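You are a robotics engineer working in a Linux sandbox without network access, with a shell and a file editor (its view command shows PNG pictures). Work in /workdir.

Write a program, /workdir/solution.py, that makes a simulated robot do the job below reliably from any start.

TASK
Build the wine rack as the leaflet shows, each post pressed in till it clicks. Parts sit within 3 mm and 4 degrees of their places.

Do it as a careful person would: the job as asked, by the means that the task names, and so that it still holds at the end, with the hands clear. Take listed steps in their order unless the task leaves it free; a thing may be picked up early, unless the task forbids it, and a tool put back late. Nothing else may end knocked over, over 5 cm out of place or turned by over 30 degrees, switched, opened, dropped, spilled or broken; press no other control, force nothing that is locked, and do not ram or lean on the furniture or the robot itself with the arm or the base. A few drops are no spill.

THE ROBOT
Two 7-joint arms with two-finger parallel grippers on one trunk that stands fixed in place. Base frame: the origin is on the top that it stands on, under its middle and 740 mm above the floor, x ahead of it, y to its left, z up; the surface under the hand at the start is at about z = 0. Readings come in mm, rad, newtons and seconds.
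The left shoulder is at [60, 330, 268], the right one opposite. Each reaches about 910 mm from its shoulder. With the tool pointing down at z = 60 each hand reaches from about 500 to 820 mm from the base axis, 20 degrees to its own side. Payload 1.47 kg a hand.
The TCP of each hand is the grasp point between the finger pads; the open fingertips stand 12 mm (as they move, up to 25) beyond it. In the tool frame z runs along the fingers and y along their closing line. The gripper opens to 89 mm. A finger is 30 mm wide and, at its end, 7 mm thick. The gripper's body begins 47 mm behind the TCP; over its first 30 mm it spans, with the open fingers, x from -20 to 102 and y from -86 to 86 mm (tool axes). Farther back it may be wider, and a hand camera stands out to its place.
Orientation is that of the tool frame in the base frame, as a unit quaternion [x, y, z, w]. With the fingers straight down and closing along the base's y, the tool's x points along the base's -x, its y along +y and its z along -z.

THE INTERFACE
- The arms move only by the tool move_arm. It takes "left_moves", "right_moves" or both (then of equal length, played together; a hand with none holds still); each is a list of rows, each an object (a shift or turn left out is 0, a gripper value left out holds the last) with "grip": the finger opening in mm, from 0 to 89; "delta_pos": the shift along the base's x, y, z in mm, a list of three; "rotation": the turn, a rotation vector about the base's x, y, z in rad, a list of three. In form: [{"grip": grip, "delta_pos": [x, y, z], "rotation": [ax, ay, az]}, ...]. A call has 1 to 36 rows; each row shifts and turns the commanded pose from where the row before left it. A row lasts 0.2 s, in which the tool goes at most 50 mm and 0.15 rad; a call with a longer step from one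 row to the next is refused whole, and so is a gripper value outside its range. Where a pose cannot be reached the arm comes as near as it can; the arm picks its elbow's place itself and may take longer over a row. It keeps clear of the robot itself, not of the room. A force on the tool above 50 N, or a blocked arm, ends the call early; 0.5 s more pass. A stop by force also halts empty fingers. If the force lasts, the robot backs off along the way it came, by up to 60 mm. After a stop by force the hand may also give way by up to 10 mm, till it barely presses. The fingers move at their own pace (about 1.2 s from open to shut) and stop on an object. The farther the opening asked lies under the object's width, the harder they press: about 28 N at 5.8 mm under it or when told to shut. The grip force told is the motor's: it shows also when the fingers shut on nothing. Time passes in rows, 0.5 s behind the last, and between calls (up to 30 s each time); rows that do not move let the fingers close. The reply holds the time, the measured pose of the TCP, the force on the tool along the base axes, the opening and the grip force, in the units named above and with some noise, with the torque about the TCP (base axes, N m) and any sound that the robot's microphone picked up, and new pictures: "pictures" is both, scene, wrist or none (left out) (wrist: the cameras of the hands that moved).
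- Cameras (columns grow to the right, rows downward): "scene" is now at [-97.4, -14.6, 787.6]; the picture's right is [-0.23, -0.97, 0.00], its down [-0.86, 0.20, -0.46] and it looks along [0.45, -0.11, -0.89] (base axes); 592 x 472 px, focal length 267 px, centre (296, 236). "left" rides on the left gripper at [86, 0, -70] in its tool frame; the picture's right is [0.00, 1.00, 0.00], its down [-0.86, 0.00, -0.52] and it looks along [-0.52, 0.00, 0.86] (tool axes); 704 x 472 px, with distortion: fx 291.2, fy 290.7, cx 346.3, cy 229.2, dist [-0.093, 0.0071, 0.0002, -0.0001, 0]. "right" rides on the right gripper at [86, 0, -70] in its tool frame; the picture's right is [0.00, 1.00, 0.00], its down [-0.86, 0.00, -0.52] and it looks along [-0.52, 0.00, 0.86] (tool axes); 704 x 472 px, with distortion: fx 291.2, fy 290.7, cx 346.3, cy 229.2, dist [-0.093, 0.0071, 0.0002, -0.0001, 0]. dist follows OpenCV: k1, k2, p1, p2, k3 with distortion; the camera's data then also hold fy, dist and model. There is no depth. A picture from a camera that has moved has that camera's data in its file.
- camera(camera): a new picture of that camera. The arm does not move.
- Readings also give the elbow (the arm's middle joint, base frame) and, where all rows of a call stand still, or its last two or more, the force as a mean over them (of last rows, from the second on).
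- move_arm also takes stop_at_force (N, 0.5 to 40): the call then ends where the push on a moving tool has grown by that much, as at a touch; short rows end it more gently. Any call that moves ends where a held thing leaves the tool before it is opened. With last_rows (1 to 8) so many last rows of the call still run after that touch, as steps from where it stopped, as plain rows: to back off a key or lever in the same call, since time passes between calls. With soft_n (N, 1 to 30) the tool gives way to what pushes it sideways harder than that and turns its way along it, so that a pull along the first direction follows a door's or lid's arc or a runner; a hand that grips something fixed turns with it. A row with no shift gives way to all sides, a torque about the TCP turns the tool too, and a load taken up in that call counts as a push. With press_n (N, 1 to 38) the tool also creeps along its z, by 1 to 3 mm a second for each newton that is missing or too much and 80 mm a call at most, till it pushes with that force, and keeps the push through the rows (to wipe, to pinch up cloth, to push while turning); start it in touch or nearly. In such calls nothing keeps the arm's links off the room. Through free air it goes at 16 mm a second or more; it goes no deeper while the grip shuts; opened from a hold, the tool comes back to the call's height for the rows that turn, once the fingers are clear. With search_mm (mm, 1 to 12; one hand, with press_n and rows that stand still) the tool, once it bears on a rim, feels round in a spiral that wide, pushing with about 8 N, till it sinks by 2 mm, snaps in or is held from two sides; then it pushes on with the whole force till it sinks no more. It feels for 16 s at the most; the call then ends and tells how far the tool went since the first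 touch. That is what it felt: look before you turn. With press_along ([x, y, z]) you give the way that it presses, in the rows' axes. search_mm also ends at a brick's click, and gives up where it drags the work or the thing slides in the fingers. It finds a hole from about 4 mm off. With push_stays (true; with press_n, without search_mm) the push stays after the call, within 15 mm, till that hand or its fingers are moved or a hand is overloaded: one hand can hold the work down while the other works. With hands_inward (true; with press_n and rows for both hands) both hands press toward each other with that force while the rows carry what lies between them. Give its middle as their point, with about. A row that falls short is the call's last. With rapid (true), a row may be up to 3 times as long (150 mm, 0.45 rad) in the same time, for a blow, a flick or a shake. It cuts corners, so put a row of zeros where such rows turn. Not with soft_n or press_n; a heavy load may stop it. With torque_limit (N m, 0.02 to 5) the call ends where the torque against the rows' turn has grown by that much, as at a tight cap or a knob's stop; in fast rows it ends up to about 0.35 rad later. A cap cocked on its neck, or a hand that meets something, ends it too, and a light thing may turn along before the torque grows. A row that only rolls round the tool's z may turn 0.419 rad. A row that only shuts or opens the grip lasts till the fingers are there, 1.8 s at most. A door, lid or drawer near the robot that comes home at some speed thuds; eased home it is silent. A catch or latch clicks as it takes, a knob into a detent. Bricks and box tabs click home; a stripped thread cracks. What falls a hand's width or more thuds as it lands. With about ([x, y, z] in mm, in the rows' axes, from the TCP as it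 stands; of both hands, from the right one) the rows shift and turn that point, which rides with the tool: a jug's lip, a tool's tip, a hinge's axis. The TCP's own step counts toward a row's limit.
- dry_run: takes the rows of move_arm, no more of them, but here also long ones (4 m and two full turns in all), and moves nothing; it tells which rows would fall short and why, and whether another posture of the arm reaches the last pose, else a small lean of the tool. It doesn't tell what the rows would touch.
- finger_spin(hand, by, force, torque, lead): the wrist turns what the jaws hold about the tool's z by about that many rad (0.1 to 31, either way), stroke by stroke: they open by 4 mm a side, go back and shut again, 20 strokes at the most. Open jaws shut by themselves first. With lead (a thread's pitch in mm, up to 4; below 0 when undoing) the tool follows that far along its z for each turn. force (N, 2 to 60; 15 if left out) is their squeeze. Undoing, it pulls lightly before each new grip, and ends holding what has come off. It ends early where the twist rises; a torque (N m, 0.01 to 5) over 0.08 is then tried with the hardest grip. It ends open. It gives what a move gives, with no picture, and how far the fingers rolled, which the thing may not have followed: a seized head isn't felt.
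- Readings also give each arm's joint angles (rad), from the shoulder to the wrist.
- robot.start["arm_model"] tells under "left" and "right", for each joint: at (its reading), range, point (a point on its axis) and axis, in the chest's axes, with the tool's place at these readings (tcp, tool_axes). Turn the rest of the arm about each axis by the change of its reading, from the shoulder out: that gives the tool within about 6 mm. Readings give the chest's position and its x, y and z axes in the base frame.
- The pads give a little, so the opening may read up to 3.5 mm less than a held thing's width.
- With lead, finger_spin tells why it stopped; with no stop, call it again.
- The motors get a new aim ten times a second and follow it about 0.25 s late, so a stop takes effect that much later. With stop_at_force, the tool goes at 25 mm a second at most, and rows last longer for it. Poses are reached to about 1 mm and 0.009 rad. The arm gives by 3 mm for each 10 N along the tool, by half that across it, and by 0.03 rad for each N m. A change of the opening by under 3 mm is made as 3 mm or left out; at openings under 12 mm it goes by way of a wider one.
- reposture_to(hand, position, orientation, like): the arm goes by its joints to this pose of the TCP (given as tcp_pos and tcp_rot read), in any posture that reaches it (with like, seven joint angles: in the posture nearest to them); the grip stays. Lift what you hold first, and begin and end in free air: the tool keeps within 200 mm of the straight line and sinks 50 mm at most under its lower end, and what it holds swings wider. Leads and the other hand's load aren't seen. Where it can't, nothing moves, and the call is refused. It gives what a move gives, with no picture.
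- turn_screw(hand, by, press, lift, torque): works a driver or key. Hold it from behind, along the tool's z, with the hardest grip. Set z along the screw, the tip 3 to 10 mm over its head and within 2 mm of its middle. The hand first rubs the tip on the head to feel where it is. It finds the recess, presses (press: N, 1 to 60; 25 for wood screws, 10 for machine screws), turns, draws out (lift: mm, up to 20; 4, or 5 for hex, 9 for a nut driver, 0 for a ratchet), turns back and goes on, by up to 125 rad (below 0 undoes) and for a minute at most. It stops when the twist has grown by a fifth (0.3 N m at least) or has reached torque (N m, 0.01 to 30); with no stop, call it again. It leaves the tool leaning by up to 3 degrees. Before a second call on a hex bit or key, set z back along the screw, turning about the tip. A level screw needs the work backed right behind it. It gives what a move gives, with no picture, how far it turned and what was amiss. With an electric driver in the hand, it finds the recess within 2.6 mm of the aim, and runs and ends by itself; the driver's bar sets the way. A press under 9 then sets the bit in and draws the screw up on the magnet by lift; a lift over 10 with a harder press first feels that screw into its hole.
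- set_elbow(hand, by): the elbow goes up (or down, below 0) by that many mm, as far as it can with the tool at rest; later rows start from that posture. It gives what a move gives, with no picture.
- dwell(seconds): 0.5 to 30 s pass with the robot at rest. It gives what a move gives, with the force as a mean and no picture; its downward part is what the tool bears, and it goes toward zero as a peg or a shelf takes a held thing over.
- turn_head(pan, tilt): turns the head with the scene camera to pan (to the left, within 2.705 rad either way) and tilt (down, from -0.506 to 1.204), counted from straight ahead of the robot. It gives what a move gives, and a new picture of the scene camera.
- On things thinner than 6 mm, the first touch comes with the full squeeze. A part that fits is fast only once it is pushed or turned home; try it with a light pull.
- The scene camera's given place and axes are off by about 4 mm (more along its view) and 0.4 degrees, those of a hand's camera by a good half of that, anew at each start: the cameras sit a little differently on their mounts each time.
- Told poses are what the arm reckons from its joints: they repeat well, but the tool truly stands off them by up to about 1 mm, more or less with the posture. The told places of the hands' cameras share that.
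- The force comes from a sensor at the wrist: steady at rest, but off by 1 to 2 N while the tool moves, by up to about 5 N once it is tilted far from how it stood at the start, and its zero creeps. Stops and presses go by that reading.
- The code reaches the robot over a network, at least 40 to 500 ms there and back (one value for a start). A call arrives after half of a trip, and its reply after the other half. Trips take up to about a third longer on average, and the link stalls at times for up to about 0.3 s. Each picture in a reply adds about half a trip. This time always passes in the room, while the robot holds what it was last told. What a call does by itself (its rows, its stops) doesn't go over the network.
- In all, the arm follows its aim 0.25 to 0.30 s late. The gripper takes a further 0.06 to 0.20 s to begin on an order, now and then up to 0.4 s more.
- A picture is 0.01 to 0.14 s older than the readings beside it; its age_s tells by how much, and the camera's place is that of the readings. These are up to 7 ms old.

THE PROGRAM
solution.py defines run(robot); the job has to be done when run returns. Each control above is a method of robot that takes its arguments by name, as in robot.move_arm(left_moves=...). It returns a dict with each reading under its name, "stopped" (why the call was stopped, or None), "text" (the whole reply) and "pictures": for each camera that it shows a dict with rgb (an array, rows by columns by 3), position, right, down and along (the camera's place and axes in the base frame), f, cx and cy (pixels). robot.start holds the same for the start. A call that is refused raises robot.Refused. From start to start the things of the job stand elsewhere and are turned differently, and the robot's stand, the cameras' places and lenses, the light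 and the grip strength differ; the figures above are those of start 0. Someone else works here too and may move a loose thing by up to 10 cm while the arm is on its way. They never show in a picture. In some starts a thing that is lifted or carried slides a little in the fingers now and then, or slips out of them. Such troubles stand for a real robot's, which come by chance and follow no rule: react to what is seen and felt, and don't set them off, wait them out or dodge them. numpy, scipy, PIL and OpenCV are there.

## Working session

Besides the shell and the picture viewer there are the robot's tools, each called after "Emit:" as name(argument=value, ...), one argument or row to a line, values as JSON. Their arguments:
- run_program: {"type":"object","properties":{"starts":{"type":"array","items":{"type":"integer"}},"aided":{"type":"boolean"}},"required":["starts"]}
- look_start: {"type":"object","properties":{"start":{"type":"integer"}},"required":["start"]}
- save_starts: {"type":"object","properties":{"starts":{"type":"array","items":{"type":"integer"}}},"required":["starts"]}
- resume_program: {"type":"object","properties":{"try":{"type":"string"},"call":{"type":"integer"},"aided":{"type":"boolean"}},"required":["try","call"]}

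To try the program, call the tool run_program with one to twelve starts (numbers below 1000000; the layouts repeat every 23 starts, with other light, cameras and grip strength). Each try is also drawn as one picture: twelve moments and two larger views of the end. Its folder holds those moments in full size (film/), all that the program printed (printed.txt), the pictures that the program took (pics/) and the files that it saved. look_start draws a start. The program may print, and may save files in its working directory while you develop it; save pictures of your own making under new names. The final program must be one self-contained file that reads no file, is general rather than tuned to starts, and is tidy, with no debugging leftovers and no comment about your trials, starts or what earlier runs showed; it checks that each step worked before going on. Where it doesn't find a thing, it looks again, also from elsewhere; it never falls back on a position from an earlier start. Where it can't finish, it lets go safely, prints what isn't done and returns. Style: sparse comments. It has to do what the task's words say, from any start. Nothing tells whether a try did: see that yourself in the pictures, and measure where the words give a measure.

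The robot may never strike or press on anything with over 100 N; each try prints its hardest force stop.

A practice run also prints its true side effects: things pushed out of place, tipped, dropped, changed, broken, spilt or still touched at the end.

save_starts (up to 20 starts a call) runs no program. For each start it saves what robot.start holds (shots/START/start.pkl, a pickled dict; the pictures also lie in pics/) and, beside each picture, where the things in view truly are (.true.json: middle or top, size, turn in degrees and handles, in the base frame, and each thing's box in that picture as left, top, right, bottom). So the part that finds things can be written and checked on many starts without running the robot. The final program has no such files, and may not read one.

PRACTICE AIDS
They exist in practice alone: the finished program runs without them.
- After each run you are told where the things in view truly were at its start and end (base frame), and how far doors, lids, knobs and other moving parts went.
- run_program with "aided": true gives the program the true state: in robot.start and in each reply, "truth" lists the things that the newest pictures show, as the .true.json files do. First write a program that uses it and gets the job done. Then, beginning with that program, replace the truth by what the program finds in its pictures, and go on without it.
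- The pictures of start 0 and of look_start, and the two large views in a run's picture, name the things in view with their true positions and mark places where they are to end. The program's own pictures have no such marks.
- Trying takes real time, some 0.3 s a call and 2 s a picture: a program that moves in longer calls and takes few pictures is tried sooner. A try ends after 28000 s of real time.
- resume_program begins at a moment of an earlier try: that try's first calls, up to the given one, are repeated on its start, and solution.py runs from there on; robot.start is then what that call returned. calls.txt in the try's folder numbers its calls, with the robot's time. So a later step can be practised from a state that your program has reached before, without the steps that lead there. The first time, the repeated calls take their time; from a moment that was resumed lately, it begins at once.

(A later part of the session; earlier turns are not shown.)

Emit:
run_program(
  starts=[51,59,64,58,60,47,48,53],
)

```text
start 51: the program ran to its end; ended at 796 s after 550 calls; force stops 0; side effects: none; picture: runs/020_start51/film.png
truly, at the start (base frame, mm): wine rack base middle [280.0, 85.0, 18.0], turned -69.0 degrees; neck rail middle [528.0, 151.0, 18.0], turned -57.0 degrees; bottle rail middle [262.0, -107.0, 18.0], turned -1.0 degrees; neck rail middle [357.0, 580.0, 18.0], turned 158.0 degrees; bottle rail middle [237.0, -200.0, 18.0], turned -1.0 degrees; neck rail middle [601.0, 363.0, 18.0], turned 171.0 degrees; bottle rail middle [302.0, -265.0, 18.0], turned -5.0 degrees; top bar middle [343.0, 495.0, 20.0], turned -90.0 degrees; top bar middle [269.0, -436.0, 11.0], turned -60.0 degrees; rack post middle [245.0, 435.0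, 51.0], turned -90.0 degrees; rack post middle [310.0, 435.0, 51.0], turned -90.0 degrees; rack post middle [245.0, -315.0, 51.0], turned -90.0 degrees; rack post middle [310.0, -315.0, 51.0], turned -90.0 degrees; rack post middle [375.0, 435.0, 51.0], turned -90.0 degrees; rack post middle [440.0, 435.0, 51.0], turned -90.0 degrees; rack post middle [375.0, -315.0, 51.0], turned -90.0 degrees
truly, at the end (base frame, mm): wine rack base middle [281.0, 88.0, 18.0], turned -67.0 degrees; neck rail middle [341.0, 113.0, 40.0], turned -68.0 degrees; bottle rail middle [221.0, 63.0, 142.0], turned 112.0 degrees; neck rail middle [341.0, 114.0, 142.0], turned 112.0 degrees; bottle rail middle [221.0, 63.0, 40.0], turned -67.0 degrees; neck rail middle [341.0, 114.0, 244.0], turned 112.0 degrees; bottle rail middle [221.0, 63.0, 244.0], turned -68.0 degrees; top bar middle [323.0, -13.0, 264.0], turned 113.0 degrees; top bar middle [240.0, 191.0, 264.0], turned 113.0 degrees; rack post middle [179.0, 165.0, 193.0], turned -176.0 degrees; rack post middle [263.0, -38.0, 193.0], turned -144.0 degrees; rack post middle [179.0, 164.0, 91.0], turned -122.0 degrees; rack post middle [299.0, 215.0, 91.0], turned -36.0 degrees; rack post middle [383.0, 12.0, 193.0], turned -75.0 degrees; rack post middle [299.0, 215.0, 193.0], turned -141.0 degrees; rack post middle [263.0, -39.0, 91.0], turned -49.0 degrees
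The wine rack is built.

start 59: the program ran to its end; ended at 815 s after 558 calls; force stops 0; side effects: none; picture: runs/020_start59/film.png
truly, at the start (base frame, mm): wine rack base middle [426.0, -10.0, 18.0], turned 84.0 degrees; neck rail middle [240.0, 445.0, 18.0], turned 36.0 degrees; bottle rail middle [343.0, -215.0, 18.0], turned -11.0 degrees; neck rail middle [439.0, 223.0, 18.0], turned 152.0 degrees; bottle rail middle [332.0, -298.0, 18.0], turned 4.0 degrees; neck rail middle [194.0, 32.0, 18.0], turned -50.0 degrees; bottle rail middle [357.0, -353.0, 18.0], turned -5.0 degrees; top bar middle [454.0, 464.0, 16.0], turned -112.0 degrees; top bar middle [327.0, -570.0, 11.0], turned 121.0 degrees; rack post middle [245.0, 335.0, 51.0], turned -90.0 degrees; rack post middle [310.0, 335.0, 51.0], turned -90.0 degrees; rack post middle [245.0, -415.0, 51.0], turned -90.0 degrees; rack post middle [310.0, -415.0, 51.0], turned -90.0 degrees; rack post middle [375.0, 335.0, 51.0], turned -90.0 degrees; rack post middle [440.0, 335.0, 51.0], turned -90.0 degrees; rack post middle [375.0, -415.0, 51.0], turned -90.0 degrees
truly, at the end (base frame, mm): wine rack base middle [426.0, -10.0, 18.0], turned 84.0 degrees; neck rail middle [490.0, -17.0, 142.0], turned -96.0 degrees; bottle rail middle [361.0, -3.0, 40.0], turned 84.0 degrees; neck rail middle [490.0, -17.0, 40.0], turned 84.0 degrees; bottle rail middle [361.0, -2.0, 142.0], turned 84.0 degrees; neck rail middle [490.0, -17.0, 244.0], turned -96.0 degrees; bottle rail middle [361.0, -3.0, 244.0], turned 84.0 degrees; top bar middle [436.0, 99.0, 264.0], turned -96.0 degrees; top bar middle [414.0, -119.0, 264.0], turned -96.0 degrees; rack post middle [372.0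, 107.0, 193.0], turned -74.0 degrees; rack post middle [373.0, 107.0, 91.0], turned -144.0 degrees; rack post middle [501.0, 93.0, 193.0], turned -123.0 degrees; rack post middle [350.0, -112.0, 193.0], turned -40.0 degrees; rack post middle [479.0, -126.0, 91.0], turned -129.0 degrees; rack post middle [502.0, 93.0, 91.0], turned -121.0 degrees; rack post middle [479.0, -126.0, 193.0], turned -76.0 degrees
The wine rack is built.

start 64: the program ran to its end; ended at 914 s after 544 calls; force stops 0; side effects: none; picture: runs/020_start64/film.png
truly, at the start (base frame, mm): wine rack base middle [299.0, -133.0, 18.0], turned -178.0 degrees; neck rail middle [561.0, 232.0, 18.0], turned 68.0 degrees; bottle rail middle [289.0, -310.0, 18.0], turned 177.0 degrees; neck rail middle [306.0, 156.0, 18.0], turned -9.0 degrees; bottle rail middle [355.0, -373.0, 18.0], turned -178.0 degrees; neck rail middle [212.0, 74.0, 18.0], turned 9.0 degrees; bottle rail middle [144.0, -460.0, 18.0], turned -173.0 degrees; top bar middle [552.0, 28.0, 16.0], turned -54.0 degrees; top bar middle [229.0, -654.0, 16.0], turned 116.0 degrees; rack post middle [245.0, 235.0, 51.0], turned -90.0 degrees; rack post middle [310.0, 235.0, 51.0], turned -90.0 degrees; rack post middle [245.0, -515.0, 51.0], turned -90.0 degrees; rack post middle [310.0, -515.0, 51.0], turned -90.0 degrees; rack post middle [375.0, 235.0, 51.0], turned -90.0 degrees; rack post middle [440.0, 235.0, 51.0], turned -90.0 degrees; rack post middle [375.0, -515.0, 51.0], turned -90.0 degrees
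truly, at the end (base frame, mm): wine rack base middle [295.0, -138.0, 18.0], turned -180.0 degrees; neck rail middle [295.0, -203.0, 40.0], turned 0.0 degrees; bottle rail middle [294.0, -73.0, 142.0], turned -179.0 degrees; neck rail middle [295.0, -203.0, 142.0], turned 0.0 degrees; bottle rail middle [295.0, -73.0, 40.0], turned -180.0 degrees; neck rail middle [295.0, -203.0, 244.0], turned 0.0 degrees; bottle rail middle [294.0, -73.0, 244.0], turned 1.0 degrees; top bar middle [184.0, -139.0, 264.0], turned 1.0 degrees; top bar middle [404.0, -137.0, 264.0], turned -180.0 degrees; rack post middle [185.0, -204.0, 91.0], turned -9.0 degrees; rack post middle [405.0, -202.0, 193.0], turned -117.0 degrees; rack post middle [185.0, -74.0, 91.0], turned 9.0 degrees; rack post middle [405.0, -72.0, 91.0], turned -10.0 degrees; rack post middle [184.0, -74.0, 193.0], turned -118.0 degrees; rack post middle [404.0, -71.0, 193.0], turned -136.0 degrees; rack post middle [185.0, -203.0, 193.0], turned -39.0 degrees
The wine rack is built.

start 58: the program ran to its end; ended at 930 s after 599 calls; force stops 0; side effects: none; picture: runs/020_start58/film.png
truly, at the start (base frame, mm): wine rack base middle [462.0, 7.0, 18.0], turned 2.0 degrees; neck rail middle [442.0, 142.0, 18.0], turned 175.0 degrees; bottle rail middle [365.0, -201.0, 18.0], turned -19.0 degrees; neck rail middle [486.0, 205.0, 18.0], turned -173.0 degrees; bottle rail middle [386.0, -329.0, 18.0], turned -8.0 degrees; neck rail middle [390.0, 275.0, 18.0], turned -178.0 degrees; bottle rail middle [176.0, -125.0, 18.0], turned 105.0 degrees; top bar middle [141.0, 54.0, 16.0], turned -68.0 degrees; rack post middle [245.0, 335.0, 51.0], turned -90.0 degrees; rack post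 middle [310.0, 335.0, 51.0], turned -90.0 degrees; rack post middle [245.0, -415.0, 51.0], turned -90.0 degrees; rack post middle [310.0, -415.0, 51.0], turned -90.0 degrees; rack post middle [375.0, 335.0, 51.0], turned -90.0 degrees; rack post middle [440.0, 335.0, 51.0], turned -90.0 degrees; rack post middle [375.0, -415.0, 51.0], turned -90.0 degrees; rack post middle [440.0, -415.0, 51.0], turned -90.0 degrees
truly, at the end (base frame, mm): wine rack base middle [460.0, 7.0, 18.0], turned 1.0 degrees; neck rail middle [461.0, -58.0, 40.0], turned -179.0 degrees; bottle rail middle [459.0, 72.0, 40.0], turned 1.0 degrees; neck rail middle [461.0, -59.0, 142.0], turned -179.0 degrees; bottle rail middle [459.0, 71.0, 142.0], turned 1.0 degrees; neck rail middle [461.0, -59.0, 244.0], turned -179.0 degrees; bottle rail middle [459.0, 71.0, 244.0], turned -179.0 degrees; top bar middle [350.0, 4.0, 264.0], turned -179.0 degrees; top bar middle [570.0, 8.0, 264.0], turned 1.0 degrees; rack post middle [349.0, 69.0, 193.0], turned -102.0 degrees; rack post middle [351.0, -61.0, 91.0], turned -131.0 degrees; rack post middle [349.0, 69.0, 91.0], turned -131.0 degrees; rack post middle [351.0, -61.0, 193.0], turned -49.0 degrees
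The wine rack is built.

start 60: the program ran to its end; ended at 683 s after 374 calls; force stops 0; side effects: none; picture: runs/020_start60/film.png
truly, at the start (base frame, mm): wine rack base middle [339.0, 108.0, 18.0], turned -87.0 degrees; neck rail middle [138.0, 80.0, 18.0], turned -95.0 degrees; bottle rail middle [335.0, -65.0, 18.0], turned 1.0 degrees; neck rail middle [269.0, 344.0, 18.0], turned 23.0 degrees; bottle rail middle [520.0, -190.0, 18.0], turned 89.0 degrees; neck rail middle [341.0, 640.0, 18.0], turned 4.0 degrees; bottle rail middle [88.0, -168.0, 18.0], turned -153.0 degrees; top bar middle [343.0, 545.0, 20.0], turned -90.0 degrees; top bar middle [360.0, -435.0, 16.0], turned 48.0 degrees; rack post middle [245.0, 485.0, 51.0], turned -90.0 degrees; rack post middle [310.0, 485.0, 51.0], turned -90.0 degrees; rack post middle [245.0, -265.0, 51.0], turned -90.0 degrees; rack post middle [310.0, -265.0, 51.0], turned -90.0 degrees; rack post middle [375.0, 485.0, 51.0], turned -90.0 degrees; rack post middle [440.0, 485.0, 51.0], turned -90.0 degrees; rack post middle [375.0, -265.0, 51.0], turned -90.0 degrees
truly, at the end (base frame, mm): wine rack base middle [334.0, 113.0, 18.0], turned -86.0 degrees; neck rail middle [399.0, 117.0, 40.0], turned -86.0 degrees; bottle rail middle [269.0, 109.0, 40.0], turned 94.0 degrees; neck rail middle [399.0, 117.0, 142.0], turned 93.0 degrees; bottle rail middle [520.0, -190.0, 18.0], turned 89.0 degrees; neck rail middle [341.0, 640.0, 18.0], turned 4.0 degrees; bottle rail middle [266.0, 326.0, 18.0], turned 0.0 degrees; top bar middle [343.0, 545.0, 20.0], turned -90.0 degrees; top bar middle [360.0, -435.0, 16.0], turned 48.0 degrees; rack post middle [392.0, 226.0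, 193.0], turned -113.0 degrees; rack post middle [276.0, -1.0, 91.0], turned -152.0 degrees; rack post middle [245.0, -265.0, 51.0], turned -90.0 degrees; rack post middle [405.0, 7.0, 193.0], turned 67.0 degrees; rack post middle [392.0, 227.0, 91.0], turned -136.0 degrees; rack post middle [261.0, 218.0, 91.0], turned -143.0 degrees; rack post middle [406.0, 7.0, 91.0], turned -72.0 degrees
Not done, as no bottle rail can be reached. Still to be put in: 2 x bottle rail, 2 x post, 1 x neck rail, 2 x top bar

start 47: the program ran to its end; ended at 814 s after 508 calls; force stops 0; side effects: none; picture: runs/020_start47/film.png
truly, at the start (base frame, mm): wine rack base middle [234.0, 81.0, 18.0], turned 93.0 degrees; neck rail middle [414.0, 74.0, 18.0], turned -115.0 degrees; bottle rail middle [242.0, -114.0, 18.0], turned 179.0 degrees; neck rail middle [356.0, 272.0, 18.0], turned -8.0 degrees; bottle rail middle [273.0, -181.0, 18.0], turned -1.0 degrees; neck rail middle [302.0, 379.0, 18.0], turned 3.0 degrees; bottle rail middle [329.0, -254.0, 18.0], turned 5.0 degrees; top bar middle [261.0, 521.0, 19.0], turned -58.0 degrees; top bar middle [370.0, -478.0, 16.0], turned 52.0 degrees; rack post middle [245.0, 435.0, 51.0], turned -90.0 degrees; rack post middle [310.0, 435.0, 51.0], turned -90.0 degrees; rack post middle [245.0, -315.0, 51.0], turned -90.0 degrees; rack post middle [310.0, -315.0, 51.0], turned -90.0 degrees; rack post middle [375.0, 435.0, 51.0], turned -90.0 degrees; rack post middle [440.0, 435.0, 51.0], turned -90.0 degrees; rack post middle [375.0, -315.0, 51.0], turned -90.0 degrees
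truly, at the end (base frame, mm): wine rack base middle [234.0, 81.0, 18.0], turned 93.0 degrees; neck rail middle [299.0, 84.0, 40.0], turned -87.0 degrees; bottle rail middle [170.0, 77.0, 40.0], turned -87.0 degrees; neck rail middle [299.0, 84.0, 142.0], turned -87.0 degrees; bottle rail middle [169.0, 77.0, 142.0], turned -87.0 degrees; neck rail middle [299.0, 84.0, 244.0], turned -87.0 degrees; bottle rail middle [169.0, 76.0, 244.0], turned 93.0 degrees; top bar middle [240.0, -29.0, 264.0], turned -87.0 degrees; top bar middle [227.0, 190.0, 264.0], turned 93.0 degrees; rack post middle [163.0, 186.0, 193.0], turned -169.0 degrees; rack post middle [293.0, 194.0, 91.0], turned -142.0 degrees; rack post middle [292.0, 194.0, 193.0], turned -108.0 degrees; rack post middle [163.0, 187.0, 91.0], turned 165.0 degrees; rack post middle [305.0, -25.0, 91.0], turned 173.0 degrees; rack post middle [176.0, -33.0, 91.0], turned -79.0 degrees; rack post middle [176.0, -33.0, 193.0], turned -28.0 degrees
The wine rack is built.

start 48: the program ran to its end; ended at 934 s after 584 calls; force stops 0; side effects: none; picture: runs/020_start48/film.png
truly, at the start (base frame, mm): wine rack base middle [238.0, -95.0, 18.0], turned -26.0 degrees; neck rail middle [595.0, -12.0, 18.0], turned 34.0 degrees; bottle rail middle [349.0, -280.0, 18.0], turned -8.0 degrees; neck rail middle [319.0, 180.0, 18.0], turned 155.0 degrees; bottle rail middle [349.0, -356.0, 18.0], turned -1.0 degrees; neck rail middle [365.0, 440.0, 18.0], turned 9.0 degrees; bottle rail middle [301.0, -409.0, 18.0], turned -2.0 degrees; top bar middle [546.0, 265.0, 16.0], turned 114.0 degrees; top bar middle [430.0, -624.0, 16.0], turned 115.0 degrees; rack post middle [245.0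, 285.0, 51.0], turned -90.0 degrees; rack post middle [310.0, 285.0, 51.0], turned -90.0 degrees; rack post middle [245.0, -465.0, 51.0], turned -90.0 degrees; rack post middle [310.0, -465.0, 51.0], turned -90.0 degrees; rack post middle [375.0, 285.0, 51.0], turned -90.0 degrees; rack post middle [440.0, 285.0, 51.0], turned -90.0 degrees; rack post middle [375.0, -465.0, 51.0], turned -90.0 degrees
truly, at the end (base frame, mm): wine rack base middle [237.0, -96.0, 18.0], turned -27.0 degrees; neck rail middle [268.0, -39.0, 142.0], turned -27.0 degrees; bottle rail middle [208.0, -154.0, 142.0], turned -27.0 degrees; neck rail middle [267.0, -39.0, 40.0], turned -27.0 degrees; bottle rail middle [208.0, -154.0, 40.0], turned -27.0 degrees; neck rail middle [268.0, -39.0, 244.0], turned -27.0 degrees; bottle rail middle [208.0, -154.0, 244.0], turned -27.0 degrees; top bar middle [140.0, -46.0, 264.0], turned -28.0 degrees; top bar middle [335.0, -147.0, 264.0], turned 152.0 degrees; rack post middle [110.0, -104.0, 193.0], turned -52.0 degrees; rack post middle [170.0, 12.0, 193.0], turned -132.0 degrees; rack post middle [110.0, -104.0, 91.0], turned 0.0 degrees; rack post middle [169.0, 12.0, 91.0], turned -5.0 degrees; rack post middle [365.0, -89.0, 193.0], turned -124.0 degrees; rack post middle [365.0, -89.0, 91.0], turned -36.0 degrees; leaflet middle [619.0, -434.0, 133.0], turned -94.0 degrees
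The wine rack is built.

start 53: the program ran to its end; ended at 677 s after 446 calls; force stops 0; side effects: none; picture: runs/020_start53/film.png
truly, at the start (base frame, mm): wine rack base middle [206.0, -84.0, 18.0], turned 67.0 degrees; neck rail middle [414.0, -1.0, 18.0], turned 93.0 degrees; bottle rail middle [483.0, 36.0, 18.0], turned -81.0 degrees; neck rail middle [221.0, 174.0, 18.0], turned 180.0 degrees; bottle rail middle [340.0, -285.0, 18.0], turned -8.0 degrees; neck rail middle [471.0, 263.0, 18.0], turned 12.0 degrees; bottle rail middle [416.0, -356.0, 18.0], turned 179.0 degrees; top bar middle [401.0, 495.0, 16.0], turned 70.0 degrees; top bar middle [342.0, -475.0, 20.0], turned -90.0 degrees; rack post middle [245.0, 335.0, 51.0], turned -90.0 degrees; rack post middle [310.0, 335.0, 51.0], turned -90.0 degrees; rack post middle [310.0, -415.0, 51.0], turned -90.0 degrees; rack post middle [375.0, 335.0, 51.0], turned -90.0 degrees; rack post middle [440.0, 335.0, 51.0], turned -90.0 degrees; rack post middle [375.0, -415.0, 51.0], turned -90.0 degrees; rack post middle [440.0, -415.0, 51.0], turned -90.0 degrees
truly, at the end (base frame, mm): wine rack base middle [201.0, -89.0, 18.0], turned 68.0 degrees; neck rail middle [262.0, -113.0, 40.0], turned 68.0 degrees; bottle rail middle [141.0, -64.0, 142.0], turned -112.0 degrees; neck rail middle [262.0, -113.0, 142.0], turned -112.0 degrees; bottle rail middle [141.0, -65.0, 40.0], turned 68.0 degrees; neck rail middle [262.0, -113.0, 244.0], turned -112.0 degrees; bottle rail middle [141.0, -64.0, 244.0], turned -112.0 degrees; top bar middle [242.0, 14.0, 264.0], turned 68.0 degrees; top bar middle [160.0, -191.0, 264.0], turned 68.0 degrees; rack post middle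 [182.0, 38.0, 193.0], turned -151.0 degrees; rack post middle [221.0, -215.0, 193.0], turned -50.0 degrees; rack post middle [100.0, -166.0, 193.0], turned -7.0 degrees; rack post middle [303.0, -11.0, 91.0], turned 2.0 degrees; rack post middle [303.0, -11.0, 193.0], turned -146.0 degrees; rack post middle [182.0, 37.0, 91.0], turned -173.0 degrees; rack post middle [100.0, -167.0, 91.0], turned -77.0 degrees
The wine rack is built.
```

```bash
cd /workdir && ls && ls src tmp | head -100 && cat tmp/tr.sh && cat b.sh x.sh
```

```text
__pycache__
b.sh
pics
runs
shots
solution.py
src
src_v1
start0
tmp
x.sh
src:
a_geom.py
b_shapes.py
c_search.py
c_vision.py
d_kin.py
e_arm.py
f_rig.py
g_lookout.py
h_plan.py
i_build.py
z_dev.py

tmp:
a.py
armfit.py
build.py
c1.py
c2.py
c3.py
c4.py
col.pkl
dv.py
e2.py
e3.py
e4.py
e5.py
e6.py
e7.py
e8.py
e9.py
ed.py
env_rows.pkl
exp_base.py
fake.py
leaf.png
m.png
m0.png
m1.png
m2.png
m3.png
mem.txt
mont.py
o1.txt
o2.txt
p1.py
p1a.txt
p1all.sh
p1b.txt
r1.py
r2.py
scanlib.py
sum.py
t1.py
t2.py
t3.py
t4.py
t5.py
tr.sh
v0.py
vs.py
x_env.py
x_hole.py
x_ref.py
x_sag.py
x_swap.py
#!/bin/sh
# compact trace: steps, setbacks, notable events
for d in "$@"; do echo "== $d"; awk '/^STEP/{printf "\n%s:", $2} /SETBACK|PLAIN|REFUSED|leant|passed its limit|out of reach/{s=$0; sub(/^ +/,"",s); if (s ~ /^#/) {n=$1; sub(/.*w[0-9.]+ \[/,"",s); s=n " " s}; printf " <%s>", substr(s,1,70)} /^    search/{printf " search"} /^    thumb/{printf " thumb"} /SLID/{printf " slid"} /^  pick/{printf " %s", substr($2,1,1)} /^    rack/{gsub(/[][]/," "); if (($2*$2+$3*$3)>6 && $6>0.5) printf " rack(%.0f,%.0f,%.1f°)",$2,$3,$5}' /workdir/runs/$d/trace.txt | tr '\n' '|' | sed 's/|/ | /g'; echo; done
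#!/bin/sh
cd /workdir && python tmp/build.py $1 src/a_geom.py src/b_shapes.py src/c_vision.py src/c_search.py src/d_kin.py src/e_arm.py src/f_rig.py src/g_lookout.py src/h_plan.py src/z_dev.py src/i_build.py && python -m py_compile solution.py && wc -l solution.py
#!/bin/sh
cd /workdir && python tmp/build.py src/a_geom.py src/b_shapes.py src/c_vision.py src/c_search.py src/d_kin.py src/e_arm.py src/f_rig.py src/g_lookout.py src/h_plan.py src/z_dev.py src/i_build.py $1 && python -m py_compile solution.py
```

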